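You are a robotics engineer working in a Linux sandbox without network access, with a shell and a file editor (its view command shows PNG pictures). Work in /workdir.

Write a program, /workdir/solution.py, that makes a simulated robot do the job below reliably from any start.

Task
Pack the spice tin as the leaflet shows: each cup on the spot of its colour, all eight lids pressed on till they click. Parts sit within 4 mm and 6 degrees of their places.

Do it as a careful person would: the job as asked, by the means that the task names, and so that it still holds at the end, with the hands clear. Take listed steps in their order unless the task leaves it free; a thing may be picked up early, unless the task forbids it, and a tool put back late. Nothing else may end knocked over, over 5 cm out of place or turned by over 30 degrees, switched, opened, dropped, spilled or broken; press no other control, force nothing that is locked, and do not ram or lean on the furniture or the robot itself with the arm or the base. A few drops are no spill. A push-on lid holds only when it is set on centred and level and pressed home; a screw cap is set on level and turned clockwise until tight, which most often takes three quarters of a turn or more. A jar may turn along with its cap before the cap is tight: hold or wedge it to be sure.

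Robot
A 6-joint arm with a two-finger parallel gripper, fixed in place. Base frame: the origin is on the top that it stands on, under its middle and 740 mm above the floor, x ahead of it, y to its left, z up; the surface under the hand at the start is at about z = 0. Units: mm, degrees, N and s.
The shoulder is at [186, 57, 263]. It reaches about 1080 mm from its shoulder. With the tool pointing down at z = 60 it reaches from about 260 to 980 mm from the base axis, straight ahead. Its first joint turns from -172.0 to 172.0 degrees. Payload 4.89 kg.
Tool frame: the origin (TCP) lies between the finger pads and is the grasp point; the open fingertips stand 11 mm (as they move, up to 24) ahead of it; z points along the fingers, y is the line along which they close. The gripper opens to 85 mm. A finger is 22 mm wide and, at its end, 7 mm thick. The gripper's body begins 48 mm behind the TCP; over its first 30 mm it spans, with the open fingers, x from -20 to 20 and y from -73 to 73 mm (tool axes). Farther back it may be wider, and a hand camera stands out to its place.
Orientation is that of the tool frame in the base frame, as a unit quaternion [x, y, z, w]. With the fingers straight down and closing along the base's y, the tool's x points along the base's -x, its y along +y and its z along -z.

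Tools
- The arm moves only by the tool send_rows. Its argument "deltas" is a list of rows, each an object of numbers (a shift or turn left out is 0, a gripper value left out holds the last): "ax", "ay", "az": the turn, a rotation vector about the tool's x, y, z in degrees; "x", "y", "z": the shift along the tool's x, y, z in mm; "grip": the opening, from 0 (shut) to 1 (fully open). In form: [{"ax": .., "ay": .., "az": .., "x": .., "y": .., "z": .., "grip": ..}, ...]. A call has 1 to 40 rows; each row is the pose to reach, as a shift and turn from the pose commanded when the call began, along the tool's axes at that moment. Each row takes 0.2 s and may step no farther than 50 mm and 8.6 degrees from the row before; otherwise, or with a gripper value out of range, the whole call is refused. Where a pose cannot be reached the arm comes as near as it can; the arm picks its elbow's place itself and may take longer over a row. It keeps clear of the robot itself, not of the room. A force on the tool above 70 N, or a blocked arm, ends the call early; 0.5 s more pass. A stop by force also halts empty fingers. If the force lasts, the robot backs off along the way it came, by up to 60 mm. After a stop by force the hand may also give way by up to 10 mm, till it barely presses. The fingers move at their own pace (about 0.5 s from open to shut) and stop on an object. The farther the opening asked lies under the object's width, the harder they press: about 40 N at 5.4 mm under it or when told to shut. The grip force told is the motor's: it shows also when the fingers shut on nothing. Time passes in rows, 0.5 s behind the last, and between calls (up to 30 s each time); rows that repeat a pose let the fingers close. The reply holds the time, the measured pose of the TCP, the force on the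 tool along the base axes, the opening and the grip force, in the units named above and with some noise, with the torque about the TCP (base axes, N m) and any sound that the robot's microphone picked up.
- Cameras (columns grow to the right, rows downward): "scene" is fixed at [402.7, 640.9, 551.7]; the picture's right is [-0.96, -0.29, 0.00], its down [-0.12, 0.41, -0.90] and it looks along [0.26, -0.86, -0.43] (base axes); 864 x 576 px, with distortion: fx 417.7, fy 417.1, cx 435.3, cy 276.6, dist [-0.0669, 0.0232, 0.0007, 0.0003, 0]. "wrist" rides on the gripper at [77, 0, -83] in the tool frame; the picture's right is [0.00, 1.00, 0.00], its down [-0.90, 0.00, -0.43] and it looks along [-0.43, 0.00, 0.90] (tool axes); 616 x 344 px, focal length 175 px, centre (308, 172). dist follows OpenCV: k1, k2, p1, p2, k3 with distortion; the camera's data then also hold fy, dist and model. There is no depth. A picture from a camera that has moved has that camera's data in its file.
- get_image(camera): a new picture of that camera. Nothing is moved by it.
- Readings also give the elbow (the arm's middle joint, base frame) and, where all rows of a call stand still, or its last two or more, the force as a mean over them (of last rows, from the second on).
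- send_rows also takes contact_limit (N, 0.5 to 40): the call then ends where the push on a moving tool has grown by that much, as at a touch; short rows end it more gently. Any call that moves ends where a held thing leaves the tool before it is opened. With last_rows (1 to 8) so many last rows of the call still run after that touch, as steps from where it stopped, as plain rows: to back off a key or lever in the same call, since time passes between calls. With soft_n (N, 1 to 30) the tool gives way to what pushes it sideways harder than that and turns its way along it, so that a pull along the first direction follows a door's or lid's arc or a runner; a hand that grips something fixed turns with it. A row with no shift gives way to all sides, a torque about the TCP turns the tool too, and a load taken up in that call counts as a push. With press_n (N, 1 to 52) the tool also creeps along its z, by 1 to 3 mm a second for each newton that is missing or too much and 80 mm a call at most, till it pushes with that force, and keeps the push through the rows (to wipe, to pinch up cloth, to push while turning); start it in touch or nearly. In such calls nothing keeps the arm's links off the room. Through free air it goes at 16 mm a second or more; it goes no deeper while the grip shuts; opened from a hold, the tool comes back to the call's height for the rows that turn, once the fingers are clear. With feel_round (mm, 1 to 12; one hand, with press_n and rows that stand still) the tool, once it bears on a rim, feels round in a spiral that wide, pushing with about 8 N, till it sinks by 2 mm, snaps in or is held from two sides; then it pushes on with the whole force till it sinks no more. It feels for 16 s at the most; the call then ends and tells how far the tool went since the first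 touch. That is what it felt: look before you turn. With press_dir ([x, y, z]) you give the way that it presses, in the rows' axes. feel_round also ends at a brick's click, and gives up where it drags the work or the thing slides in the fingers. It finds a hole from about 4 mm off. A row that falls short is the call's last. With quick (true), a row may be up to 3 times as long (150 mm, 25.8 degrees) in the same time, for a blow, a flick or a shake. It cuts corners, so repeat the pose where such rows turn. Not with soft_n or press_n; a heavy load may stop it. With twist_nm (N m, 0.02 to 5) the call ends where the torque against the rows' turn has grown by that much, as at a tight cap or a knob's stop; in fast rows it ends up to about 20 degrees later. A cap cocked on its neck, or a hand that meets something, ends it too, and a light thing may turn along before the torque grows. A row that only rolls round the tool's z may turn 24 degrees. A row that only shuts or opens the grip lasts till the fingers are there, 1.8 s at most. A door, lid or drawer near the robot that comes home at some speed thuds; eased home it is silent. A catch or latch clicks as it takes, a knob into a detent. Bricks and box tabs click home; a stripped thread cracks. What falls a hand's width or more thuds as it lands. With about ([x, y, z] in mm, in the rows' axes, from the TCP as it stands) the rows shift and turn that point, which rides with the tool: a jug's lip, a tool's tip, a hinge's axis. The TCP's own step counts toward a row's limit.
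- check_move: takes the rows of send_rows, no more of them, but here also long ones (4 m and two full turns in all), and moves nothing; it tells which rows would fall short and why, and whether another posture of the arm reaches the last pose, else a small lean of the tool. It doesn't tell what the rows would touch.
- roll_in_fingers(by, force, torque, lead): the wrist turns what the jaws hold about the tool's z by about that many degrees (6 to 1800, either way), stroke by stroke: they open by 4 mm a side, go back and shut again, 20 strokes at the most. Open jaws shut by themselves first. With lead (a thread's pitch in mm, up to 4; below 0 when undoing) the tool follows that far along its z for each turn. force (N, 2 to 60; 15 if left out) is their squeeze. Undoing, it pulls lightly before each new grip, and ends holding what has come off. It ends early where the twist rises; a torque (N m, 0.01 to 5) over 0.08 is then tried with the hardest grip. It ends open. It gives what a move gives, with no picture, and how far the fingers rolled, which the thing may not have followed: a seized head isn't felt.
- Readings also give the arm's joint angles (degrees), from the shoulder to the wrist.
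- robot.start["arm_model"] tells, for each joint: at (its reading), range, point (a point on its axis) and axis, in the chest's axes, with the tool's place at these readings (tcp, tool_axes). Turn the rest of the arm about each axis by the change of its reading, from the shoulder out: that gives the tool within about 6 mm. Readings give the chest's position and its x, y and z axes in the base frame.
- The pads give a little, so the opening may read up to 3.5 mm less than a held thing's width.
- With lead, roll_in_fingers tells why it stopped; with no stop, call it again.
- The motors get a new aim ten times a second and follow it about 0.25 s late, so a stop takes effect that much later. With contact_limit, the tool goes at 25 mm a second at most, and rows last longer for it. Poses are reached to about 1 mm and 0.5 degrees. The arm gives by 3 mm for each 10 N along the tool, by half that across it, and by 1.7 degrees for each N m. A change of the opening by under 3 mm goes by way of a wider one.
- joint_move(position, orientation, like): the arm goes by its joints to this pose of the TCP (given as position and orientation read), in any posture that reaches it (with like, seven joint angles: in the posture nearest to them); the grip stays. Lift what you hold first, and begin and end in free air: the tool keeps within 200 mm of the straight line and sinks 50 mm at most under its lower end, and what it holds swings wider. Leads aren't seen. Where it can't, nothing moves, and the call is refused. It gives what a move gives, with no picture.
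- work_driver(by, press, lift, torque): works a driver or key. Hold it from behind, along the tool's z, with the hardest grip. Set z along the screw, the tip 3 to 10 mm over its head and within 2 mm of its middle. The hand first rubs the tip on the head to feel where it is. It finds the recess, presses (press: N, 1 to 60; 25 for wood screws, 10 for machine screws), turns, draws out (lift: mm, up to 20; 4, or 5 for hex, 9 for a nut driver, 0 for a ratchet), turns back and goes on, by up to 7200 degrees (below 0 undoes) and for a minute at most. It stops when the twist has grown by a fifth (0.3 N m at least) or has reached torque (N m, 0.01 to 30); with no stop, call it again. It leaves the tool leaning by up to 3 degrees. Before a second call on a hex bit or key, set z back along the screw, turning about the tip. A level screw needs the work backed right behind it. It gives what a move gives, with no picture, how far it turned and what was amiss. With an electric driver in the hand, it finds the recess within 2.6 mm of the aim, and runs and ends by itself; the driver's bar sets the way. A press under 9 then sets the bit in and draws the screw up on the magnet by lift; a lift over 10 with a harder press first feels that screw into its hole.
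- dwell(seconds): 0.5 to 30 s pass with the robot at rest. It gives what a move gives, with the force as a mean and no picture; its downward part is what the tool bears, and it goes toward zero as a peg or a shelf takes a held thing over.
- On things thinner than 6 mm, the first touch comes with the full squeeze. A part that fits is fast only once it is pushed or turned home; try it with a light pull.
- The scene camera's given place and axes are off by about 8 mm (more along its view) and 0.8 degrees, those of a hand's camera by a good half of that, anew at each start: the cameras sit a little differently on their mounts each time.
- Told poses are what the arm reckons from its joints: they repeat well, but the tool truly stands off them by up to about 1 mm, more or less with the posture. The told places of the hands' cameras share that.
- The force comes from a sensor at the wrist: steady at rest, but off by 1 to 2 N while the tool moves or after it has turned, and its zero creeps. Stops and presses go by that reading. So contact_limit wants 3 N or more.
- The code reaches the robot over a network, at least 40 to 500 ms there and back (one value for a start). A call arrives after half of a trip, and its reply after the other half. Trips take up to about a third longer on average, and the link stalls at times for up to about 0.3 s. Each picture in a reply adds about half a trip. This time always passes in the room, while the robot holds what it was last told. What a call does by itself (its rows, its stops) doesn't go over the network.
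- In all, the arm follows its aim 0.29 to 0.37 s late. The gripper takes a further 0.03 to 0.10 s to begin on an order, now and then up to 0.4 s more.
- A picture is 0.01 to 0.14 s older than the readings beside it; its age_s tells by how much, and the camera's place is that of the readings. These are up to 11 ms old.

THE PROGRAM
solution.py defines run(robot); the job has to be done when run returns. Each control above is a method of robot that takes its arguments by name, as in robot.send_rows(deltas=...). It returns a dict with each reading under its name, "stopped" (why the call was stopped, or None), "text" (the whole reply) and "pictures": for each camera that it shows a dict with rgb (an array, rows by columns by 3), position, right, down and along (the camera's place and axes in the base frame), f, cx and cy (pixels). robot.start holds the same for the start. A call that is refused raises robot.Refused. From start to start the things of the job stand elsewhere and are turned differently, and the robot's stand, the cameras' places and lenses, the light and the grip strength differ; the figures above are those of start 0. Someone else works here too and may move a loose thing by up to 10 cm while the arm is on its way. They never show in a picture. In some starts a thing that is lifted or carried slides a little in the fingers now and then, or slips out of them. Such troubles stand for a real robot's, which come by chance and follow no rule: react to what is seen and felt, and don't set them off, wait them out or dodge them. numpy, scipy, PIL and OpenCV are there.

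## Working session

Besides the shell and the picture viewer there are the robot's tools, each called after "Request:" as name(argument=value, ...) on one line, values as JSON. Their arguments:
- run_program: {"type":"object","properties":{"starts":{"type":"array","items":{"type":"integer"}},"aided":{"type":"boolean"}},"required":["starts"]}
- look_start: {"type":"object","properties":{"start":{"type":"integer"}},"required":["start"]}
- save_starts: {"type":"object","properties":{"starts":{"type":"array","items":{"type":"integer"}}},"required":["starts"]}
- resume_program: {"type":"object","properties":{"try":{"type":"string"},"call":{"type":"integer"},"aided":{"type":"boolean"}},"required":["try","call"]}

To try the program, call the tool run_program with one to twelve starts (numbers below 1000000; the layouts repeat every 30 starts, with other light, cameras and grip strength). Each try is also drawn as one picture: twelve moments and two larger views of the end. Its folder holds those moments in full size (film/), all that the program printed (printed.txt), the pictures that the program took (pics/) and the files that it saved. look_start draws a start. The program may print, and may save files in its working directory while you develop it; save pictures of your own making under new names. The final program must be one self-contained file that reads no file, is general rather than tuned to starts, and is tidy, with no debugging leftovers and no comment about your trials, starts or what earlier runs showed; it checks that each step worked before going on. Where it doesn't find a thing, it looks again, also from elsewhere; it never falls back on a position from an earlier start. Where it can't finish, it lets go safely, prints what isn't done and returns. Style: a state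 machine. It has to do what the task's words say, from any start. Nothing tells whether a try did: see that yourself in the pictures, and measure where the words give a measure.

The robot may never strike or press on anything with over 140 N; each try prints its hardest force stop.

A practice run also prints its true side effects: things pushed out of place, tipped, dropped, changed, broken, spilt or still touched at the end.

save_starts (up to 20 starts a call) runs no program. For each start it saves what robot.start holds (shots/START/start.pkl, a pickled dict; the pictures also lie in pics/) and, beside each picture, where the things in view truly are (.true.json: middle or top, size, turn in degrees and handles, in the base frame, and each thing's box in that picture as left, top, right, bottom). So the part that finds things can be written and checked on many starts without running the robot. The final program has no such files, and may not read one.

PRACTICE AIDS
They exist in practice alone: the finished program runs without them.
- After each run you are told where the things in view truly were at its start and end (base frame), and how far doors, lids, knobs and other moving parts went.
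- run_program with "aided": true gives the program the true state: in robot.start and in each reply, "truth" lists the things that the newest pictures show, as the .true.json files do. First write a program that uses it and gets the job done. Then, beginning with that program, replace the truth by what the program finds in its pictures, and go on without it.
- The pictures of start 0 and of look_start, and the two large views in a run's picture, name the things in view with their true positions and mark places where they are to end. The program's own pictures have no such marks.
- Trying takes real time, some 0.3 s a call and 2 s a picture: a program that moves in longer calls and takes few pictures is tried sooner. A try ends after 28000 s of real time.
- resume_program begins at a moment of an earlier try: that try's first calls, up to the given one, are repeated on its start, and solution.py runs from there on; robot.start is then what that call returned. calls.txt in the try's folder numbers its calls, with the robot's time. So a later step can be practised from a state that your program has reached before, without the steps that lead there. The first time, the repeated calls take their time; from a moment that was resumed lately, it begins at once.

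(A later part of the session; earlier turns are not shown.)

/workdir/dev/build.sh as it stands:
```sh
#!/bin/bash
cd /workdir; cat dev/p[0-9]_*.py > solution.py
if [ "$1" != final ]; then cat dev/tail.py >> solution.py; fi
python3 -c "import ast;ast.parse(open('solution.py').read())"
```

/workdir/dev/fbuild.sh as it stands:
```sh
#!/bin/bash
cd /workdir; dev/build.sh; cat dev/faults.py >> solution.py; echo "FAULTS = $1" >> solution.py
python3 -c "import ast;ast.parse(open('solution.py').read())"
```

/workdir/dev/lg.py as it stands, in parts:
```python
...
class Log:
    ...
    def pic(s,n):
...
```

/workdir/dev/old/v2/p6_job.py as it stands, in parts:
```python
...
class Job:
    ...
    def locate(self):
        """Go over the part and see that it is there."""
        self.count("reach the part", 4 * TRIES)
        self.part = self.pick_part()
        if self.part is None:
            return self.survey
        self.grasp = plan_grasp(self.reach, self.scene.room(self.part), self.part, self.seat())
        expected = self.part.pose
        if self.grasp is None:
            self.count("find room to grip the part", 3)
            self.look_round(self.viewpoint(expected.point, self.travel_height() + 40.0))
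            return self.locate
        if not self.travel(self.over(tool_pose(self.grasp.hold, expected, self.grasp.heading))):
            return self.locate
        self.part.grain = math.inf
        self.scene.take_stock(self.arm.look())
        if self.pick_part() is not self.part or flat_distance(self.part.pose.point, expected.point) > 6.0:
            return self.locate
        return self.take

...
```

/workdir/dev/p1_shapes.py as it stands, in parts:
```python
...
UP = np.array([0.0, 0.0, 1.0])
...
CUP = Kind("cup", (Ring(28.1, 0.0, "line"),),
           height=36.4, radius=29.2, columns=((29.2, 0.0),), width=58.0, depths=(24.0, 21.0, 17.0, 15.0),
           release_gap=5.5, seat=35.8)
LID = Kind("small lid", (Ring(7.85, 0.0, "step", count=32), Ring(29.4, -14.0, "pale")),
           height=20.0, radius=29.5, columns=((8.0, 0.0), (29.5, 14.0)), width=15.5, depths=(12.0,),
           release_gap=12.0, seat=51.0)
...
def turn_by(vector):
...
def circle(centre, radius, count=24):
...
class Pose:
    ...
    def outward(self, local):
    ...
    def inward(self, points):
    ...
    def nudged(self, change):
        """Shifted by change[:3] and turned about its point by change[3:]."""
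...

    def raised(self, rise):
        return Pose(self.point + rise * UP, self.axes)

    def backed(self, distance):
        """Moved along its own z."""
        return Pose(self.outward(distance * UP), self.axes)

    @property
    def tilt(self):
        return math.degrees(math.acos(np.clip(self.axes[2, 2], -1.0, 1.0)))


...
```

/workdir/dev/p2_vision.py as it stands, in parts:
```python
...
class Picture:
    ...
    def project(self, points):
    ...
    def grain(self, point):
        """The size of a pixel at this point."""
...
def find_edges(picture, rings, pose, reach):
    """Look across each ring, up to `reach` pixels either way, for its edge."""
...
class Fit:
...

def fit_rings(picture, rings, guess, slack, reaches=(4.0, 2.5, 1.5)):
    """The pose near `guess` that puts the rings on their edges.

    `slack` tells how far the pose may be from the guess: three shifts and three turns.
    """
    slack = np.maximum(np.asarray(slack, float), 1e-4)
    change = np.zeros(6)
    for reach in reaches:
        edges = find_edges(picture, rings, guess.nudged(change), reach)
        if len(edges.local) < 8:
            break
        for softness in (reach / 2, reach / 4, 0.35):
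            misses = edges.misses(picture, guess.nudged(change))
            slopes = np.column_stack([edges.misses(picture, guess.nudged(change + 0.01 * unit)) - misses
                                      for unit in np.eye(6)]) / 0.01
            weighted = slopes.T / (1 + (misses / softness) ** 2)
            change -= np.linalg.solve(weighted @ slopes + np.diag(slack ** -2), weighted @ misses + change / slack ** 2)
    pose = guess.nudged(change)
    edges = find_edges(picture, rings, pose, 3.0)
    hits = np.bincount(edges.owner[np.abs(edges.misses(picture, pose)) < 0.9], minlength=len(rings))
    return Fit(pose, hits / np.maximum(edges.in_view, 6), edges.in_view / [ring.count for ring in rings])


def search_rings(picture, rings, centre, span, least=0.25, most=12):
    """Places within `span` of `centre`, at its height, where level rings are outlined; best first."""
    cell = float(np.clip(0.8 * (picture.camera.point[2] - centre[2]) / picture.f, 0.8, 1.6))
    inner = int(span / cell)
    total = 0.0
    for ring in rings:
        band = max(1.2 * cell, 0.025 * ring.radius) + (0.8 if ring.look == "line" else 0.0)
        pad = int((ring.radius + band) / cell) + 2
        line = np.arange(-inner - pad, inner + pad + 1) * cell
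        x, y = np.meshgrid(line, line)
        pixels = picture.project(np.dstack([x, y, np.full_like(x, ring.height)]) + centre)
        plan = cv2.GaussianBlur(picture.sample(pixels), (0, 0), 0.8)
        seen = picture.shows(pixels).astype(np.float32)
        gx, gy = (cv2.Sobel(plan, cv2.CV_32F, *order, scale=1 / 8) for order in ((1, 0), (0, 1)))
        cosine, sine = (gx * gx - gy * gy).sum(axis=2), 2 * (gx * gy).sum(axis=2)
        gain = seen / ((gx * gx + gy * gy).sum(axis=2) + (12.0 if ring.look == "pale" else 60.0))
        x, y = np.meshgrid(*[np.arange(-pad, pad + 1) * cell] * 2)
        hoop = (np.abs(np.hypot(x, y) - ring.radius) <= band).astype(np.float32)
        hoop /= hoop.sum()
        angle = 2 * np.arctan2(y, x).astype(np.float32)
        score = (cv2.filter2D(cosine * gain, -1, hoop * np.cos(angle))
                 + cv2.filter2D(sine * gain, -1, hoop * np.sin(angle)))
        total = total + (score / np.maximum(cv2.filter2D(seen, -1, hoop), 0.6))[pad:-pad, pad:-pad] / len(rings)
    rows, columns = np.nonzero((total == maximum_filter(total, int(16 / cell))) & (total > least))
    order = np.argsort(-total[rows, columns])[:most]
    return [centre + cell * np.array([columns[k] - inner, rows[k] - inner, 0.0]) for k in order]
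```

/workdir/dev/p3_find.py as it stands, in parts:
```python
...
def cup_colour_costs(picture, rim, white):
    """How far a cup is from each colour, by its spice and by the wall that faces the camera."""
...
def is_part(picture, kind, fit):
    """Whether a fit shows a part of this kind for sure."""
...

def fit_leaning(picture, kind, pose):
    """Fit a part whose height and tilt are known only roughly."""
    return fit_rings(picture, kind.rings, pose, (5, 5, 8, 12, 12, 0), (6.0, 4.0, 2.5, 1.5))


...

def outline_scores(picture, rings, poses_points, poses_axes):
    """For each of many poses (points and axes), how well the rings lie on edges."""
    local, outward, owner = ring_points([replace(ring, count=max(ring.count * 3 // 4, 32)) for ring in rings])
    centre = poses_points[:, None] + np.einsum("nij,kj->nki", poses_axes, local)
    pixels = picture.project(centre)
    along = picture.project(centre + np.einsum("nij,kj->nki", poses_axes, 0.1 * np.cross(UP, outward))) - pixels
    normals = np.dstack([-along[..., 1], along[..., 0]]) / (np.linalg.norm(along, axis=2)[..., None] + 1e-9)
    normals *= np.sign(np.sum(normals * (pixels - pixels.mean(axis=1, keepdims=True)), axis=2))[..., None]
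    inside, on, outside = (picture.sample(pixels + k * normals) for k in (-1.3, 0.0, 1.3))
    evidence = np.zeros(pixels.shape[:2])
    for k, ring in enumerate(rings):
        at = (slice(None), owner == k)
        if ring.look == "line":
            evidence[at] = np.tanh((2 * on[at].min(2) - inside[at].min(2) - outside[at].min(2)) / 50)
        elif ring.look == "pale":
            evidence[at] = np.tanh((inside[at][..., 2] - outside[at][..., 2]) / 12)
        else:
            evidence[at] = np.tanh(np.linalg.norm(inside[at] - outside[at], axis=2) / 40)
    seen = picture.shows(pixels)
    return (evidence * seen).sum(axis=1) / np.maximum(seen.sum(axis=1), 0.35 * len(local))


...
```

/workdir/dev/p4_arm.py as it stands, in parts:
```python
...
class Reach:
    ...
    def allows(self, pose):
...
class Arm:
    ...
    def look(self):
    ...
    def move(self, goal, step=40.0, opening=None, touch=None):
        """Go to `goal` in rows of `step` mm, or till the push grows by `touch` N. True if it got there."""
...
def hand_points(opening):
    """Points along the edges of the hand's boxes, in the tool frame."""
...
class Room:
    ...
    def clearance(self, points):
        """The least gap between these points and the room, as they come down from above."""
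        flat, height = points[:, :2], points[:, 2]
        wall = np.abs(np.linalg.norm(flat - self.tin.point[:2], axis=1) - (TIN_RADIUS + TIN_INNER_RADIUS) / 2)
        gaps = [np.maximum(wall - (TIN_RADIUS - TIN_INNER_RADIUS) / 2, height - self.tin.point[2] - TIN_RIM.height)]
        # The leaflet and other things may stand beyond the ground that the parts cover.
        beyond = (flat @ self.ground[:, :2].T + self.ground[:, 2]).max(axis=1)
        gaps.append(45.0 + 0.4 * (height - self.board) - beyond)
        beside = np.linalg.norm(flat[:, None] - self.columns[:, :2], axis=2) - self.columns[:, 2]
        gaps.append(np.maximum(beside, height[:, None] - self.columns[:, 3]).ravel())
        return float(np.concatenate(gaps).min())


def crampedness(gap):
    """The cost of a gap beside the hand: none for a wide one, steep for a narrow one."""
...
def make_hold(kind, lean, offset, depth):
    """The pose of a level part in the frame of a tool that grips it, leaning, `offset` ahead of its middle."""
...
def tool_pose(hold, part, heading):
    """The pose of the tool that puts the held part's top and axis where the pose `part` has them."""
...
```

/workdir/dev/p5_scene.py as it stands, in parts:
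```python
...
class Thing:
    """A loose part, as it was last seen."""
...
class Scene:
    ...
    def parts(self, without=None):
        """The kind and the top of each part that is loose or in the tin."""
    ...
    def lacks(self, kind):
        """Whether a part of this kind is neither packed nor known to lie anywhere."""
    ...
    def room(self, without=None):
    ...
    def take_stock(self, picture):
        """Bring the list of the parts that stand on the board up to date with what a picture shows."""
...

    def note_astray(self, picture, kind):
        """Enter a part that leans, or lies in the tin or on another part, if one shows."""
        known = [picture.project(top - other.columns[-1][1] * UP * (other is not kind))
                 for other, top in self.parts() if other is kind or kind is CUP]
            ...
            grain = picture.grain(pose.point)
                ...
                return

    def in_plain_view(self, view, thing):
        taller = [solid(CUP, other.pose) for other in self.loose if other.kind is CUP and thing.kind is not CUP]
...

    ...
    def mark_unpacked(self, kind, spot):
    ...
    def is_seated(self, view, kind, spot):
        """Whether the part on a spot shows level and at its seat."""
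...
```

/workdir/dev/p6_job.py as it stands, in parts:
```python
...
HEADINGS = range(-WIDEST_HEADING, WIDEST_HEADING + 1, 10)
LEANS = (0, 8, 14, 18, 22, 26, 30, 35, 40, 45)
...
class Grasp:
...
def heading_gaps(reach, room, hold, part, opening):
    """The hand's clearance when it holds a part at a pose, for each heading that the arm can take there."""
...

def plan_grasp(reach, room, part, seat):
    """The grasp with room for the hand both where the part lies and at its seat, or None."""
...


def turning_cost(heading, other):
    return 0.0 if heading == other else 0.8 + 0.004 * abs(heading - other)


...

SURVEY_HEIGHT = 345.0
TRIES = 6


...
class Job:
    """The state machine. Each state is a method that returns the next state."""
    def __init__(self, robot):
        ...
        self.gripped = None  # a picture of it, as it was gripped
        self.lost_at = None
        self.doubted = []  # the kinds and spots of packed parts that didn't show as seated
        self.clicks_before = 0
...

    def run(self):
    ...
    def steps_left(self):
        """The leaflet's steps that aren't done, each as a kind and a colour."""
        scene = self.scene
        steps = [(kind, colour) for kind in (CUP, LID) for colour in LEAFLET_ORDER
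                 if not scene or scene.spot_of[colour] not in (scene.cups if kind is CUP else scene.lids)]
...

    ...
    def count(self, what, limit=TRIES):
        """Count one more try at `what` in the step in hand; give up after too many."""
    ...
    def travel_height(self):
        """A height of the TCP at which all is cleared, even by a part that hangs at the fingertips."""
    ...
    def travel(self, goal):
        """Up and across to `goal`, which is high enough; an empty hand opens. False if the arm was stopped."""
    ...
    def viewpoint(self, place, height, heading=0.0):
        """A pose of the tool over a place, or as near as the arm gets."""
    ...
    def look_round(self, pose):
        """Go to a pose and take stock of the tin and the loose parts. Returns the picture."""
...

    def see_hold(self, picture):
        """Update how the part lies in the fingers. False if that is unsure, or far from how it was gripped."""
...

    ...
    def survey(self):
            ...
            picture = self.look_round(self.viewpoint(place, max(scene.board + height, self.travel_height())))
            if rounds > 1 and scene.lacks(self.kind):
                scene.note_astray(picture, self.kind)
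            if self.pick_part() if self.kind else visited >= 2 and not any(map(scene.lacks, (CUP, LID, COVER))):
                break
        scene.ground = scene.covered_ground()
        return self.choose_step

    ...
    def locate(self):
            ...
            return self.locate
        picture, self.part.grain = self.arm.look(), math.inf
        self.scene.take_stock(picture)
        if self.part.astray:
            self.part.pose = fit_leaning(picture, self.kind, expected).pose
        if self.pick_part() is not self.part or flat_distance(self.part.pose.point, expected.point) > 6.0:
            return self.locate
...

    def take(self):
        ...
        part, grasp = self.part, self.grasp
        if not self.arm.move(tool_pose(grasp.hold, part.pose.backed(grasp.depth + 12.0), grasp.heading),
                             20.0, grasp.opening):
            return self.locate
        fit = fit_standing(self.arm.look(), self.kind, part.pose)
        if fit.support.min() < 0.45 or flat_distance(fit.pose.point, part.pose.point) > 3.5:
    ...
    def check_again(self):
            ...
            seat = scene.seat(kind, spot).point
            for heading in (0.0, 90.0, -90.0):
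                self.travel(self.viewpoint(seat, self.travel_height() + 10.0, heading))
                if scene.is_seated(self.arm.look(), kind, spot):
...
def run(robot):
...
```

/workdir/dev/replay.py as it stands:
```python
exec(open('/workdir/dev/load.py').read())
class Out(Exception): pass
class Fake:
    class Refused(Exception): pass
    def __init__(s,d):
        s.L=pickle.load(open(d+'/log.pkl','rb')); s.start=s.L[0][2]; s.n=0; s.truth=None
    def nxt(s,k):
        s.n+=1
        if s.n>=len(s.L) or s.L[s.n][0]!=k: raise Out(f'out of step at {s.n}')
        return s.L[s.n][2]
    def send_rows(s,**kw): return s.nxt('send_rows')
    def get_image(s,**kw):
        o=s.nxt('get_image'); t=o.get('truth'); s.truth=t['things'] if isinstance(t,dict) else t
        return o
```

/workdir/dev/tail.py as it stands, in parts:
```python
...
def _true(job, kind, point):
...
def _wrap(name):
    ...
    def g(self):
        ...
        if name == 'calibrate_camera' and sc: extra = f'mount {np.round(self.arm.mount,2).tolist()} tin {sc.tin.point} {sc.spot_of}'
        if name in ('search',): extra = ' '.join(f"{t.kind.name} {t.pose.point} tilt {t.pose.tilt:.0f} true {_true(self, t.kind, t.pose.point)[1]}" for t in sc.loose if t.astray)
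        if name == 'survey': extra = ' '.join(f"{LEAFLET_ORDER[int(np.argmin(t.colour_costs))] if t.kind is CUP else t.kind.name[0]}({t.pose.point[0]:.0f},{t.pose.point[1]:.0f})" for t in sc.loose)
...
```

View /workdir/m.png

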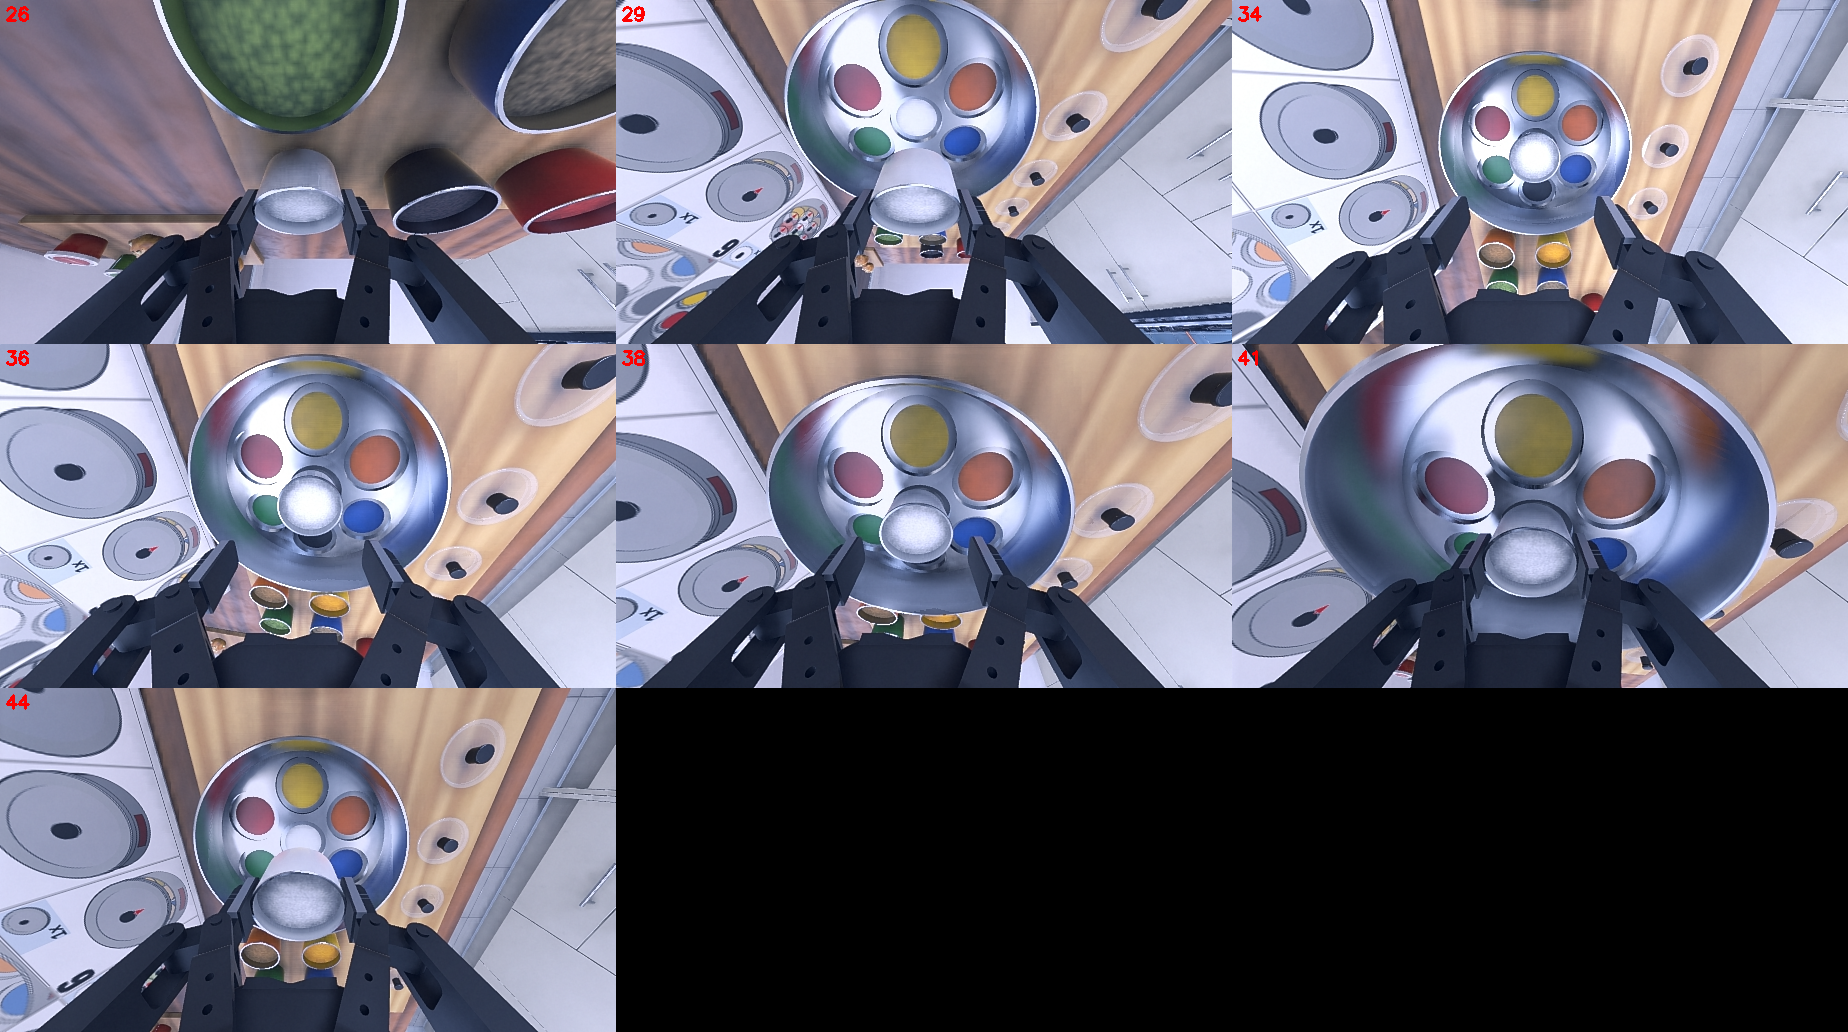

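```bash
cd /workdir; cp solution.py dev/old/v3_solution.py; mkdir -p dev/old/v3; cp dev/p[0-9]_*.py dev/tail.py dev/old/v3/
python3 - <<'EOF'
def sub(path, old, new):
    s = open(path).read()
    assert s.count(old) == 1, (path, old, s.count(old))
    open(path, 'w').write(s.replace(old, new))
def cut(path, a, b, new):
    s = open(path).read(); i = s.index(a); j = s.index(b, i)
    open(path, 'w').write(s[:i] + new + s[j:])

cut('dev/p2_vision.py', 'def fit_rings(', 'def search_rings(', '''def fit_views(pictures, rings, guess, slack, reaches):
    """The pose near `guess` that puts the rings on their edges in all the pictures.

    `slack` tells how far the pose may be from the guess: three shifts and three turns.
    """
    def edges_at(change, reach):
        return [find_edges(picture, rings, guess.nudged(change), reach) for picture in pictures]

    def misses_at(change, found):
        return np.concatenate([edges.misses(picture, guess.nudged(change)) for picture, edges in zip(pictures, found)])

    stiffness = np.maximum(np.asarray(slack, float), 1e-4) ** -2
    change = np.zeros(6)
    for reach in reaches:
        found = edges_at(change, reach)
        if sum(len(edges.local) for edges in found) < 8:
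            break
        for softness in (reach / 2, reach / 4, 0.35):
            misses = misses_at(change, found)
            slopes = np.column_stack([misses_at(change + 0.01 * unit, found) - misses for unit in np.eye(6)]) / 0.01
            weighted = slopes.T / (1 + (misses / softness) ** 2)
            change -= np.linalg.solve(weighted @ slopes + np.diag(stiffness), weighted @ misses + stiffness * change)
    found = edges_at(change, 3.0)
    owners = np.concatenate([edges.owner for edges in found])
    hits = np.bincount(owners[np.abs(misses_at(change, found)) < 0.9], minlength=len(rings))
    in_view = sum(edges.in_view for edges in found)
    return Fit(guess.nudged(change), hits / np.maximum(in_view, 6),
               in_view / [ring.count * len(pictures) for ring in rings])


def fit_rings(picture, rings, guess, slack, reaches=(4.0, 2.5, 1.5)):
    return fit_views([picture], rings, guess, slack, reaches)


''')

cut('dev/p3_find.py', 'def fit_leaning(', 'def outline_scores(', '''def fit_leaning(pictures, kind, pose):
    """Fit a part whose height and tilt are known only roughly."""
    return fit_views(pictures, kind.rings, pose, (5, 5, 8, 12, 12, 0), (6.0, 4.0, 2.5, 1.5))


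def find_leaning(picture, kind, near, span):
    """Where the tops of the parts of a kind seem to be, though they lean or lie higher or lower; surest first."""
    fits = [fit_leaning([picture], kind, Pose(place)) for rise in range(-10, 61, 10)
            for place in search_rings(picture, kind.rings, near + rise * UP, span, least=0.08, most=10)]
    return [fit.pose.point for fit in sorted(fits, key=lambda fit: -fit.support.mean()) if is_part(picture, kind, fit)]


def fit_from_sides(pictures, kind, top):
    """Fit a part near `top`, whichever way it leans. One picture alone would leave two ways open."""
    leans = [np.zeros(3), *circle(np.zeros(3), 20.0, 6), *circle(np.zeros(3), 45.0, 12)]
    return max((fit_leaning(pictures, kind, Pose(top, turn_by(lean))) for lean in leans),
               key=lambda fit: fit.support.mean())


''')

cut('dev/p5_scene.py', '    def note_astray(', '    def in_plain_view(', '''    def unknown_part(self, picture, kind):
        """The top of a part of this kind that shows but isn't known, or None. A lid's edge is like a cup's rim."""
        known = [top for other, top in self.parts() if other is kind]
        known += [top + LID.rings[1].height * UP for other, top in self.parts() if other is LID and kind is CUP]
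        for top in find_leaning(picture, kind, np.r_[picture.tool.point[:2], self.board + kind.height], 130.0):
            apart = [np.linalg.norm(picture.project(top) - picture.project(other)) for other in known]
            if picture.grain(top) < 1.3 and min(apart, default=math.inf) * picture.grain(top) > 12.0:
                return top
        return None

    def note_astray(self, pictures, kind, top):
        """Enter a part that leans, or lies in the tin or on another part, if pictures from several sides show it."""
        fit = fit_from_sides(pictures, kind, top)
        facing = max(pictures, key=lambda picture: fit.pose.inward(picture.camera.point)[2])
        costs = cup_colour_costs(facing, fit.pose.point, self.white) if kind is CUP else None
        if fit.support.min() > 0.55 and (kind is not CUP or costs is not None):
            self.loose.append(Thing(kind, fit.pose, facing.grain(top), costs, astray=True))

''')

sub('dev/p4_arm.py', '''        gaps.append(45.0 + 0.4 * (height - self.board) - beyond)
''', '''        gaps += [45.0 + 0.4 * (height - self.board) - beyond, height - self.board]
''')

cut('dev/p6_job.py', 'def plan_grasp(', 'def turning_cost(', '''def pick_poses(reach, part, holds):
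    """Headings and leans at which the arm can grip a part, with the tool's poses.

    The tool leans no more than it must, unless the part is astray.
    """
    for heading in HEADINGS:
        for lean, hold in holds.items():
            pose = tool_pose(hold, part.pose, heading)
            if reach.allows(pose) and reach.allows(pose.raised(90.0)):
                yield heading, lean, pose
                if not part.astray:
                    break


def plan_grasp(reach, room, part, seat):
    """The grasp with room for the hand both where the part lies and at its seat, or None."""
    kind = part.kind
    hands = {gap: hand_points(kind.width + gap) for gap in (15.0, 6.0)}
    best, least = None, math.inf
    for depth, offset in itertools.product(kind.depths, (0.0, 3.0, -3.0, 6.0, -6.0) if kind is CUP else (0.0,)):
        holds = {lean: make_hold(kind, lean, offset, depth) for lean in LEANS}
        seats = {}
        for (heading, lean, pose), gap in itertools.product(pick_poses(reach, part, holds), hands):
            pick_cost = (0.08 * lean + 0.25 * abs(offset) + 0.2 * (kind.depths[0] - depth) + 0.004 * abs(heading)
                         + 0.15 * (15.0 - gap))
            here = room.clearance(pose.outward(hands[gap])) if pick_cost < least else -math.inf
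            if here < 0.0 or pick_cost + crampedness(here) > least:
                continue
            if lean not in seats:
                seats[lean] = heading_gaps(reach, room, holds[lean], seat, kind.width + kind.release_gap)
            for seat_heading, there in seats[lean].items():
                cost = pick_cost + crampedness(here) + crampedness(there) + turning_cost(heading, seat_heading)
                if cost < least:
                    best, least = Grasp(holds[lean], depth, heading, kind.width + gap, seat_heading), cost
    return best


''')
sub('dev/p6_job.py', 'SURVEY_HEIGHT = 345.0\n', 'SURVEY_HEIGHT = 345.0\nSIDES = (0.0, 100.0, -100.0)  # headings to look from\n')
sub('dev/p6_job.py', '''    def see_hold(''', '''    def look_from(self, place, heading):
        """A picture of a place from close over it."""
        self.travel(self.viewpoint(place, max(self.travel_height(), place[2] + 50.0) + 10.0, heading))
        return self.arm.look()

    def look_for_astray(self, picture):
        """If a part for the step in hand is missing and the picture shows one astray, see that from all sides."""
        top = self.scene.unknown_part(picture, self.kind) if self.scene.lacks(self.kind) else None
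        if top is not None:
            self.scene.note_astray([self.look_from(top, heading) for heading in SIDES], self.kind, top)

    def see_hold(''')
sub('dev/p6_job.py', '''            if rounds > 1 and scene.lacks(self.kind):
                scene.note_astray(picture, self.kind)
''', '''            if rounds > 1:
                self.look_for_astray(picture)
''')
sub('dev/p6_job.py', '''        picture, self.part.grain = self.arm.look(), math.inf
        self.scene.take_stock(picture)
        if self.part.astray:
            self.part.pose = fit_leaning(picture, self.kind, expected).pose
''', '''        self.part.grain = math.inf
        self.scene.take_stock(self.arm.look())
''')
sub('dev/p6_job.py', '''        if not self.arm.move(tool_pose(grasp.hold, part.pose.backed(grasp.depth + 12.0), grasp.heading),
                             20.0, grasp.opening):
            return self.locate
''', '''        goal = tool_pose(grasp.hold, part.pose, grasp.heading)
        upward = UP - goal.axes[2, 1] * goal.axes[:, 1]  # as steep as the planes of the finger pads allow
        if not self.arm.move(Pose(goal.point + (grasp.depth + 12.0) * upward, goal.axes), 20.0, grasp.opening):
            return self.locate
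''')
cut('dev/p1_shapes.py', '    def backed(', '    @property', '')
cut('dev/p6_job.py', '''            for heading in (0.0, 90.0, -90.0):
                self.travel(self.viewpoint(seat''', '        return self.choose_step', '''            if not any(scene.is_seated(self.look_from(seat, heading), kind, spot) for heading in SIDES):
                scene.mark_unpacked(kind, spot)
                self.lost_at = seat
''')
cut('dev/p6_job.py', '''        scene = self.scene
        for place, heading in itertools.product((self.lost_at''', '        self.lost_at = None\n        return self.locate', '''        for place, heading in itertools.product((self.lost_at, self.scene.tin.point), SIDES):
            self.look_for_astray(self.look_round(self.viewpoint(place, self.travel_height() + 40.0, heading)))
            if not self.scene.lacks(self.kind):
                break
''')
sub('dev/tail.py', '''tilt {t.pose.tilt:.0f} true {_true(self, t.kind, t.pose.point)[1]}\"''', '''mid {t.pose.outward((0,0,-t.kind.height/2))} tilt {t.pose.tilt:.0f} true {_true(self, t.kind, t.pose.point)[1]} {(_true(self, t.kind, t.pose.point)[0] or {}).get('tilt')}\"''')
EOF
dev/build.sh; awk 'length>120{print FILENAME": "FNR": "length}' dev/p[0-9]_*.py
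python3 - <<'EOF'
exec(open('/workdir/dev/lg.py').read())
for d,ns,top in (('013_start20',(56,58,61),(736.6,-87.3,54.5)),('019_start147',(34,36,38),(703.6,-33.6,49.4))):
    L=Log(d); P=[L.pic(n) for n in ns]; t0=time.time()
    f=fit_from_sides(P,CUP,np.array(top)); print(f.pose.outward((0,0,-18.2)),f.pose.tilt,f.support,f.in_view,time.time()-t0)
EOF
python3 - <<'EOF'
exec(open('/workdir/dev/replay.py').read())
R=Fake('runs/019_start179'); t0=time.time()
try: Job(R).run()
except Out as e: print(e)
print(time.time()-t0)
EOF
```

```text
[731.34 -80.02  46.17] 48.706649552658774 [0.59] [1.] 0.33876943588256836
[702.68 -36.57  37.86] 7.329706663918539 [0.78] [1.] 0.3401010036468506
The tin is packed: seven cups on their spots, and all eight lids clicked.
37.485222578048706
```

```bash
cd /workdir; sed -i 's/if fit.support.min() > 0.55 and (kind is not CUP or costs is not None):/if fit.support.min() > 0.5 and (kind is not CUP or costs is not None):/' dev/p5_scene.py
dev/fbuild.sh "{('cup','white'):('drop',(4,-3,-35)), ('cup','green'):('miss',(-6,7,0)), ('cup','orange'):('drop',(3,-3,-35)), ('cup','black'):('drop',(-3,3,-35)), ('small lid','white'):('drop',(6,5,0)), ('small lid','red'):('drop',(20,30,0)), ('small lid','black'):('drop',(3,-4,-10)), ('large lid',None):('drop',(4,3,0))}"
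```

```text
(no output)
```

Request:
run_program(starts=[20,24,117], aided=true)

```text
start 20: the program ran to its end; ended at 551 s after 249 calls; force stops 0; side effects: none; picture: runs/020_start20/film.png
truly, at the start (base frame, mm): spice tin middle [699.0, -32.0, 42.0], turned -179.0 degrees; white spice cup middle [1045.0, -89.0, 30.0], turned -179.0 degrees; yellow spice cup middle [863.0, -3.0, 30.0], turned -179.0 degrees; red spice cup middle [1041.0, 91.0, 30.0], turned -179.0 degrees; green spice cup middle [955.0, -91.0, 30.0], turned -179.0 degrees; black spice cup middle [1043.0, 1.0, 30.0], turned -179.0 degrees; blue spice cup middle [953.0, -1.0, 30.0], turned -179.0 degrees; orange spice cup middle [865.0, -93.0, 30.0], turned -179.0 degrees; small clear lid middle [965.0, 143.0, 22.0], turned -179.0 degrees; small clear lid middle [875.0, 140.0, 22.0], turned -179.0 degrees; small clear lid middle [785.0, 138.0, 22.0], turned -179.0 degrees; small clear lid middle [695.0, 136.0, 22.0], turned -179.0 degrees; small clear lid middle [605.0, 134.0, 22.0], turned -179.0 degrees; small clear lid middle [515.0, 132.0, 22.0], turned -179.0 degrees; small clear lid middle [425.0, 130.0, 22.0], turned -179.0 degrees; large window lid middle [449.0, -38.0, 31.0], turned -179.0 degrees
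truly, at the end (base frame, mm): spice tin middle [699.0, -32.0, 42.0], turned -179.0 degrees; white spice cup middle [698.0, -31.0, 34.0], turned 179.0 degrees; yellow spice cup middle [637.0, -33.0, 34.0], turned -178.0 degrees; red spice cup middle [669.0, -86.0, 34.0], turned 51.0 degrees; green spice cup middle [732.0, -86.0, 34.0], turned -178.0 degrees; black spice cup middle [758.0, -26.0, 38.0], turned -178.0 degrees; blue spice cup middle [728.0, 23.0, 34.0], turned -175.0 degrees; orange spice cup middle [667.0, 22.0, 34.0], turned -172.0 degrees; small clear lid middle [965.0, 143.0, 22.0], turned -179.0 degrees; small clear lid middle [875.0, 140.0, 22.0], turned -179.0 degrees; small clear lid middle [785.0, 138.0, 22.0], turned -179.0 degrees; small clear lid middle [695.0, 136.0, 22.0], turned -179.0 degrees; small clear lid middle [605.0, 134.0, 22.0], turned -179.0 degrees; small clear lid middle [515.0, 132.0, 22.0], turned -179.0 degrees; small clear lid middle [425.0, 130.0, 22.0], turned -179.0 degrees; large window lid middle [449.0, -38.0, 31.0], turned -179.0 degrees
Not finished: 3 tries to find room to grip the part were not enough (the black cup). Still to do: the black cup, the lid of the white cup, the lid of the green cup, the lid of the red cup, the lid of the yellow cup, the lid of the orange cup, the lid of the blue cup, the lid of the black cup, the large lid. cpu 111

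start 24: the program ran to its end; ended at 441 s after 237 calls; force stops 0; side effects: none; picture: runs/020_start24/film.png
truly, at the start (base frame, mm): spice tin middle [698.0, -35.0, 42.0], turned -179.0 degrees; white spice cup middle [1044.0, -96.0, 30.0], turned -179.0 degrees; yellow spice cup middle [863.0, -8.0, 30.0], turned -179.0 degrees; red spice cup middle [1042.0, 84.0, 30.0], turned -179.0 degrees; green spice cup middle [954.0, -97.0, 30.0], turned -179.0 degrees; black spice cup middle [1043.0, -6.0, 30.0], turned -179.0 degrees; blue spice cup middle [953.0, -7.0, 30.0], turned -179.0 degrees; orange spice cup middle [864.0, -98.0, 30.0], turned -179.0 degrees; small clear lid middle [966.0, 136.0, 22.0], turned -179.0 degrees; small clear lid middle [876.0, 135.0, 22.0], turned -179.0 degrees; small clear lid middle [786.0, 134.0, 22.0], turned -179.0 degrees; small clear lid middle [696.0, 133.0, 22.0], turned -179.0 degrees; small clear lid middle [606.0, 133.0, 22.0], turned -179.0 degrees; small clear lid middle [516.0, 132.0, 22.0], turned -179.0 degrees; small clear lid middle [426.0, 131.0, 22.0], turned -179.0 degrees; large window lid middle [448.0, -37.0, 31.0], turned -179.0 degrees
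truly, at the end (base frame, mm): spice tin middle [698.0, -35.0, 42.0], turned -179.0 degrees; white spice cup middle [698.0, -34.0, 34.0], turned -167.0 degrees; yellow spice cup middle [635.0, -36.0, 34.0], turned -178.0 degrees; red spice cup middle [667.0, -89.0, 34.0], turned 51.0 degrees; green spice cup middle [730.0, -88.0, 34.0], turned -176.0 degrees; black spice cup middle [758.0, -30.0, 38.0], turned -178.0 degrees; blue spice cup middle [729.0, 19.0, 34.0], turned -178.0 degrees; orange spice cup middle [667.0, 20.0, 34.0], turned -173.0 degrees; small clear lid middle [966.0, 136.0, 22.0], turned -179.0 degrees; small clear lid middle [876.0, 135.0, 22.0], turned -179.0 degrees; small clear lid middle [786.0, 134.0, 22.0], turned -179.0 degrees; small clear lid middle [696.0, 133.0, 22.0], turned -179.0 degrees; small clear lid middle [606.0, 133.0, 22.0], turned -179.0 degrees; small clear lid middle [516.0, 132.0, 22.0], turned -179.0 degrees; small clear lid middle [426.0, 131.0, 22.0], turned -179.0 degrees; large window lid middle [448.0, -37.0, 31.0], turned -179.0 degrees
Not finished: 3 tries to find room to grip the part were not enough (the black cup). Still to do: the black cup, the lid of the white cup, the lid of the green cup, the lid of the red cup, the lid of the yellow cup, the lid of the orange cup, the lid of the blue cup, the lid of the black cup, the large lid. cpu 104

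start 117: the program ran to its end; ended at 419 s after 225 calls; force stops 0; side effects: none; picture: runs/020_start117/film.png
truly, at the start (base frame, mm): spice tin middle [700.0, -35.0, 42.0], turned -180.0 degrees; white spice cup middle [1045.0, -100.0, 30.0], turned -180.0 degrees; yellow spice cup middle [865.0, -10.0, 30.0], turned -180.0 degrees; red spice cup middle [1045.0, 80.0, 30.0], turned -180.0 degrees; green spice cup middle [955.0, -100.0, 30.0], turned -180.0 degrees; black spice cup middle [1045.0, -10.0, 30.0], turned -180.0 degrees; blue spice cup middle [955.0, -10.0, 30.0], turned -180.0 degrees; orange spice cup middle [865.0, -100.0, 30.0], turned -180.0 degrees; small clear lid middle [970.0, 133.0, 22.0], turned -180.0 degrees; small clear lid middle [880.0, 133.0, 22.0], turned -180.0 degrees; small clear lid middle [790.0, 133.0, 22.0], turned -180.0 degrees; small clear lid middle [700.0, 133.0, 22.0], turned -180.0 degrees; small clear lid middle [610.0, 133.0, 22.0], turned -180.0 degrees; small clear lid middle [520.0, 133.0, 22.0], turned -180.0 degrees; small clear lid middle [430.0, 133.0, 22.0], turned -180.0 degrees; large window lid middle [450.0, -35.0, 31.0], turned 180.0 degrees
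truly, at the end (base frame, mm): spice tin middle [700.0, -35.0, 42.0], turned 180.0 degrees; white spice cup middle [700.0, -34.0, 34.0], turned 179.0 degrees; yellow spice cup middle [637.0, -35.0, 34.0], turned -179.0 degrees; red spice cup middle [670.0, -89.0, 34.0], turned 51.0 degrees; green spice cup middle [730.0, -85.0, 45.0], turned -173.0 degrees; black spice cup middle [762.0, -34.0, 34.0], turned -150.0 degrees; blue spice cup middle [732.0, 18.0, 34.0], turned -179.0 degrees; orange spice cup middle [670.0, 19.0, 34.0], turned -175.0 degrees; small clear lid middle [970.0, 133.0, 22.0], turned -180.0 degrees; small clear lid middle [880.0, 133.0, 22.0], turned -180.0 degrees; small clear lid middle [790.0, 133.0, 22.0], turned -180.0 degrees; small clear lid middle [700.0, 133.0, 22.0], turned -180.0 degrees; small clear lid middle [610.0, 133.0, 22.0], turned -180.0 degrees; small clear lid middle [520.0, 133.0, 22.0], turned -180.0 degrees; small clear lid middle [430.0, 133.0, 22.0], turned -180.0 degrees; large window lid middle [450.0, -35.0, 31.0], turned -180.0 degrees
Not finished: 3 tries to find room to grip the part were not enough (the black cup). Still to do: the black cup, the lid of the white cup, the lid of the green cup, the lid of the red cup, the lid of the yellow cup, the lid of the orange cup, the lid of the blue cup, the lid of the black cup, the large lid. cpu 95
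```

```bash
cd /workdir; D=$(ls -d runs/* | tail -1 | cut -c1-8); python3 dev/odd.py ${D}_* | grep -v "TOUCH'\]$" | grep -v "recover>search\|check_again>" | cut -c1-175
```

```text
##### runs/020_start117
 20 choose_step>locate ======== white cup t=30.9
 20 locate>take at [1045.6  -99.7   49.1] tilt 0 true [1045. -100.   30.] head 0->0 lean 22 hold [0.  0.  1.1] depth 17 open 73.0
 29 line_up>set_down slid [ 0.2  0.5 -0.2] tilt 0.5 w 58.0 est-true [0.  0.6 1.6] tt 0 tin-true [ 0.1 -0.1] gap 8.4
   FAULT drop [  4.  -3. -35.]
 33 search>locate cup [700.8 -35.1  55.7] mid [702.8 -36.8  37.7] tilt 8 true [702. -36.  37.] 8
 43 locate>take at [700.8 -35.1  55.7] tilt 8 true [702. -36.  37.] head 0->0 lean 0 hold [ 0.   0.  -4.5] depth 24 open 73.0
 52 line_up>set_down slid [-0.  0. -0.] tilt 0.0 w 58.0 est-true [ 0.6 -0.1  0.8] tt 2 tin-true [ 1.  -0.2] gap 17.8
 53 set_down>release over seat 0.1
 58 check>choose_step tin [700.6 -35.1] 0.3 cup off [0. 0.]
 61 choose_step>locate ======== green cup t=98.8
 61 locate>take at [ 955.7 -100.1   49.1] tilt 0 true [ 955. -100.   30.] head -60->-60 lean 0 hold [-3.   0.  -4.5] depth 24 open 73.0
 70 line_up>set_down slid [ 0.1  0.  -0. ] tilt 0.3 w 58.0 est-true [0.5 0.1 1.6] tt 0 tin-true [ 0.6 -0.4] gap 4.2
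   FAULT miss (-6, 7, 0)
 75 check>check_again tin [700.7 -35.1] 0.3 cup off [0. 0.] DOUBT [('cup', 6)]
 82 choose_step>locate ======== red cup t=131.2
 82 locate>take at [1045.4   80.1   49.1] tilt 0 true [1045.   80.   30.] head -10->-140 lean 18 hold [-5.7  0.  -0.7] depth 21 open 73.0
 91 line_up>set_down slid [0.3 0.  0.4] tilt 0.1 w 57.1 est-true [-0.5 -0.1  1. ] tt 0 tin-true [ 0.4 -0.1] gap 1.6
 92 set_down>release over seat 0.2
 97 check>check_again tin [700.8 -35.2] 0.2 cup off [1.4 0.5] DOUBT [('cup', 6)]
104 choose_step>locate ======== yellow cup t=174.3
104 locate>take at [865.7 -10.1  49.1] tilt 0 true [865. -10.  30.] head -10->-10 lean 0 hold [-3.   0.   2.5] depth 17 open 73.0
113 line_up>set_down slid [0.1 0.1 0.3] tilt 0.3 w 57.1 est-true [ 1.4 -0.5  1.4] tt 0 tin-true [0.5 0.2] gap 2.6
114 set_down>release over seat -0.3
119 check>check_again tin [700.9 -35. ] 0.3 cup off [-0.4 -0.2] DOUBT [('cup', 6)]
126 choose_step>locate ======== orange cup t=210.2
126 locate>take at [ 865.9 -100.    49.1] tilt 0 true [ 865. -100.   30.] head -70->-70 lean 0 hold [-3.   0.   2.5] depth 17 open 73.0
136 line_up>set_down slid [0.1 0.  0.1] tilt 0.0 w 57.1 est-true [0.3 0.3 0.6] tt 0 tin-true [1.2 0.7] gap 2.6
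   FAULT drop [  3.  -3. -35.]
140 search>locate cup [669.7  18.7  55.8] mid [671.4  16.8  37.8] tilt 8 true [671.  17.  37.] 8
150 locate>take at [669.7  18.7  55.8] tilt 8 true [671.  17.  37.] head 100->100 lean 8 hold [-3.   0.   4.7] depth 15 open 64.0
160 line_up>set_down slid [-0.2  0.1 -0.2] tilt 0.0 w 58.0 est-true [ 0.2 -0.   0.4] tt 1 tin-true [ 0.9 -0.1] gap 2.7
161 set_down>release over seat 0.5
166 check>check_again tin [700.9 -34.9] 0.6 cup off [ 1.6 -0.3] DOUBT [('cup', 6)]
173 choose_step>locate ======== blue cup t=299.4
173 locate>take at [955.9 -10.   49.1] tilt 0 true [955. -10.  30.] head 50->50 lean 0 hold [3.  0.  2.5] depth 17 open 73.0
182 line_up>set_down slid [-0.1  0.3 -0.4] tilt 0.0 w 57.1 est-true [0.2 0.7 0.8] tt 0 tin-true [ 1.  -0.1] gap 2.8
183 set_down>release over seat 0.4
188 check>check_again tin [700.7 -34.6] 0.4 cup off [ 0.4 -1.7] DOUBT [('cup', 6)]
195 choose_step>locate ======== black cup t=335.2
195 locate>take at [1045.7   -9.9   49.1] tilt 0 true [1045.  -10.   30.] head -30->0 lean 26 hold [5.4 0.  0.2] depth 15 open 73.0
204 line_up>set_down slid [-0.  0. -0.] tilt 0.0 w 58.0 est-true [ 0.1 -0.3  0.5] tt 0 tin-true [ 1.5 -0.5] gap -0.2
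   FAULT drop [ -3.   3. -35.]
208 search>locate cup [762.7 -34.2  52.3] mid [762.8 -34.3  34.1] tilt 0 true [762. -34.  34.] 0
218 locate>locate 
220 locate>locate 
222 locate>locate 
224 park>None 
Not finished: 3 tries to find room to grip the part were not enough (the black cup). Still to do: the black cup, the lid of the white cup, the lid of the green cup, the lid of
##### runs/020_start20
 20 choose_step>locate ======== white cup t=37.5
 20 locate>take at [1045.2  -88.2   48.9] tilt 0 true [1045.  -89.   30.] head 0->0 lean 22 hold [0.  0.  1.1] depth 17 open 73.0
 29 line_up>set_down slid [-0.   0.  -0.2] tilt 0.5 w 58.0 est-true [0.  0.4 2.2] tt 0 tin-true [ 0.1 -0. ] gap 8.3
   FAULT drop [  4.  -3. -35.]
 33 search>locate cup [700.4 -31.8  52.4] mid [700.3 -31.8  34.2] tilt 0 true [700. -32.  34.] 0
 43 locate>take at [700.4 -31.8  52.4] tilt 0 true [700. -32.  34.] head 0->0 lean 0 hold [ 0.   0.  -4.5] depth 24 open 73.0
 52 line_up>set_down slid [-0.2  0.  -0.2] tilt 0.3 w 58.0 est-true [-0.1  0.   1.1] tt 1 tin-true [0.  0.4] gap 17.6
 53 set_down>release over seat 0.1
 58 check>choose_step tin [699.1 -31.9] 1.9 cup off [0. 0.]
 61 choose_step>locate ======== green cup t=120.2
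 61 locate>take at [955.6 -90.3  48.9] tilt 0 true [955. -91.  30.] head -60->-60 lean 0 hold [-3.   0.  -4.5] depth 24 open 73.0
 70 line_up>set_down slid [0.1 0.  0.2] tilt 0.3 w 58.0 est-true [-0.1  0.   0.8] tt 0 tin-true [-0.1  0.1] gap 3.1
   FAULT miss (-6, 7, 0)
 76 check>check_again tin [699.2 -31.7] 1.9 cup off [0. 0.] DOUBT [('cup', 6)]
 86 choose_step>search ======== green cup t=172.2
 86 search>locate cup [730.5 -83.5  56.3] mid [728.5 -80.8  38.4] tilt 10 true [728. -81.  38.] 10
 95 locate>take at [730.5 -83.5  56.3] tilt 10 true [728. -81.  38.] head -60->-60 lean 8 hold [0.  0.  4.3] depth 15 open 73.0
104 line_up>set_down slid [ 0.1  0.  -0. ] tilt 0.0 w 58.3 est-true [0.1 0.3 1.2] tt 1 tin-true [-0.3 -0.3] gap 7.1
105 set_down>release over seat 0.7
110 check>choose_step tin [699.  -31.8] 1.9 cup off [0.6 0.1]
149 choose_step>locate ======== orange cup t=304.6
149 locate>take at [865.7 -92.4  48.9] tilt 0 true [865. -93.  30.] head -70->-70 lean 0 hold [0.  0.  2.5] depth 17 open 73.0
158 line_up>set_down slid [-0.   0.1 -0. ] tilt 0.3 w 56.9 est-true [ 0.5 -0.   1.5] tt 0 tin-true [0.6 1.1] gap 1.7
   FAULT drop [  3.  -3. -35.]
162 search>locate cup [667.5  21.2  55.6] mid [669.3  19.2  37.6] tilt 9 true [669.  19.  38.] 9
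172 locate>take at [667.5  21.2  55.6] tilt 9 true [669.  19.  38.] head 100->100 lean 8 hold [-5.9  0.   3.1] depth 17 open 64.0
182 line_up>set_down slid [ 0.  -0.3  0.1] tilt 0.0 w 58.0 est-true [-0.2 -0.2 -0.3] tt 1 tin-true [0.6 0.7] gap 2.4
183 set_down>release over seat -0.3
188 check>choose_step tin [699.2 -31.5] 2.2 cup off [ 1.4 -0. ]
191 choose_step>locate ======== blue cup t=398.8
191 locate>take at [953.3  -0.5  48.9] tilt 0 true [953.  -1.  30.] head 50->50 lean 0 hold [0.  0.  2.5] depth 17 open 73.0
     [199] [953.3  -0.7 133.8] w 0.0 lim None ['stopped in row 5: the held thing left the tool']
198 carry>recover 
199 search>locate 
201 locate>take at [957.2  -5.6  48.9] tilt 0 true [957.  -6.  30.] head 50->50 lean 0 hold [0.  0.  2.5] depth 17 open 73.0
210 line_up>set_down slid [-0.2  0.  -0.1] tilt 0.0 w 56.4 est-true [0.3 1.2 1.2] tt 0 tin-true [1.  0.4] gap 0.9
211 set_down>release over seat 0.8
216 check>choose_step tin [699.4 -31.6] 2.1 cup off [-0.5 -0.8]
219 choose_step>locate ======== black cup t=454.3
219 locate>take at [1043.3    1.5   48.9] tilt 0 true [1043.    1.   30.] head 0->0 lean 22 hold [5.6 0.  1.1] depth 15 open 73.0
228 line_up>set_down slid [0.1 0.  0.3] tilt 0.3 w 58.0 est-true [ 0.7 -0.2  1.3] tt 0 tin-true [ 0.6 -0.5] gap -0.8
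   FAULT drop [ -3.   3. -35.]
232 search>locate cup [760.7 -28.8  56. ] mid [759.  -26.1  38.1] tilt 10 true [758. -26.  38.] 10
242 locate>locate 
244 locate>locate 
246 locate>locate 
248 park>None 
Not finished: 3 tries to find room to grip the part were not enough (the black cup). Still to do: the black cup, the lid of the white cup, the lid of the green cup, the lid of
##### runs/020_start24
 20 choose_step>locate ======== white cup t=30.6
 20 locate>take at [1044.   -95.7   48.7] tilt 0 true [1044.  -96.   30.] head 0->0 lean 18 hold [-5.7  0.  -3.9] depth 24 open 73.0
 29 line_up>set_down slid [ 1.1  0.3 -0.1] tilt 3.4 w 58.0 est-true [ 0.5 -0.  -0.7] tt 1 tin-true [0.3 0.9] gap 11.9
   FAULT drop [  4.  -3. -35.]
 33 search>locate cup [697.3 -35.7  55. ] mid [699.3 -37.2  37. ] tilt 8 true [699. -38.  37.] 8
 43 locate>take at [697.3 -35.7  55. ] tilt 8 true [699. -38.  37.] head 0->0 lean 0 hold [ 0.   0.  -4.5] depth 24 open 73.0
 52 line_up>set_down slid [-0.  0. -0.] tilt 0.3 w 57.7 est-true [ 0.2  1.3 -0.1] tt 6 tin-true [0.3 0.4] gap 17.8
 53 set_down>release over seat 1.0
 58 check>choose_step tin [698.4 -34.2] 0.2 cup off [0. 0.]
 61 choose_step>locate ======== green cup t=98.7
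 61 locate>take at [953.5 -96.8  48.6] tilt 0 true [954. -97.  30.] head -60->-60 lean 0 hold [-3.   0.  -4.5] depth 24 open 73.0
 70 line_up>set_down slid [-0.  0. -0.] tilt 0.0 w 58.0 est-true [-0.1  0.4  0.8] tt 0 tin-true [0.6 0.9] gap 4.3
   FAULT miss (-6, 7, 0)
 75 check>check_again tin [698.2 -34.3] 0.1 cup off [0. 0.] DOUBT [('cup', 6)]
 84 choose_step>search ======== green cup t=137.5
 84 search>locate cup [729.2 -87.1  55.8] mid [726.7 -85.3  37.8] tilt 10 true [726. -86.  38.] 10
 93 locate>take at [729.2 -87.1  55.8] tilt 10 true [726. -86.  38.] head -60->-60 lean 8 hold [0.  0.  4.3] depth 15 open 73.0
102 line_up>set_down slid [-0.2  0.3 -0.1] tilt 0.0 w 58.0 est-true [-0.1  0.2 -0.1] tt 1 tin-true [0.8 0.9] gap 6.9
103 set_down>release over seat 0.1
108 check>choose_step tin [698.4 -34.4] 0.1 cup off [0.5 0.8]
147 choose_step>locate ======== orange cup t=249.6
147 locate>take at [863.8 -97.5  48.6] tilt 0 true [864. -98.  30.] head -70->-70 lean 0 hold [-3.   0.   2.5] depth 17 open 73.0
156 line_up>set_down slid [-0.  -0.1 -0. ] tilt 0.0 w 56.7 est-true [-0.1  1.   0.7] tt 0 tin-true [-0.7  1. ] gap 2.7
   FAULT drop [  3.  -3. -35.]
160 search>locate cup [667.3  18.9  55.5] mid [669.1  17.1  37.5] tilt 8 true [669.  17.  37.] 9
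170 locate>take at [667.3  18.9  55.5] tilt 8 true [669.  17.  37.] head 100->100 lean 8 hold [-3.   0.   4.7] depth 15 open 64.0
180 line_up>set_down slid [-0.   0.  -0.2] tilt 0.0 w 58.0 est-true [-0.2 -0.1  1.3] tt 1 tin-true [-0.1  0.9] gap 2.6
181 set_down>release over seat 0.7
186 check>choose_step tin [698.8 -34.1] 0.5 cup off [ 1.5 -0.1]
207 choose_step>locate ======== black cup t=356.8
207 locate>take at [1043.2   -5.8   48.6] tilt 0 true [1043.   -6.   30.] head 0->0 lean 22 hold [5.6 0.  1.1] depth 15 open 73.0
216 line_up>set_down slid [-0.   0.1  0.1] tilt 0.0 w 58.0 est-true [ 0.2 -0.2  1.8] tt 0 tin-true [1.  1.6] gap -0.0
   FAULT drop [ -3.   3. -35.]
220 search>locate cup [759.8 -32.5  56.2] mid [757.9 -29.9  38.3] tilt 10 true [758. -30.  38.] 10
230 locate>locate 
232 locate>locate 
234 locate>locate 
236 park>None 
Not finished: 3 tries to find room to grip the part were not enough (the black cup). Still to do: the black cup, the lid of the white cup, the lid of the green cup, the lid of
```

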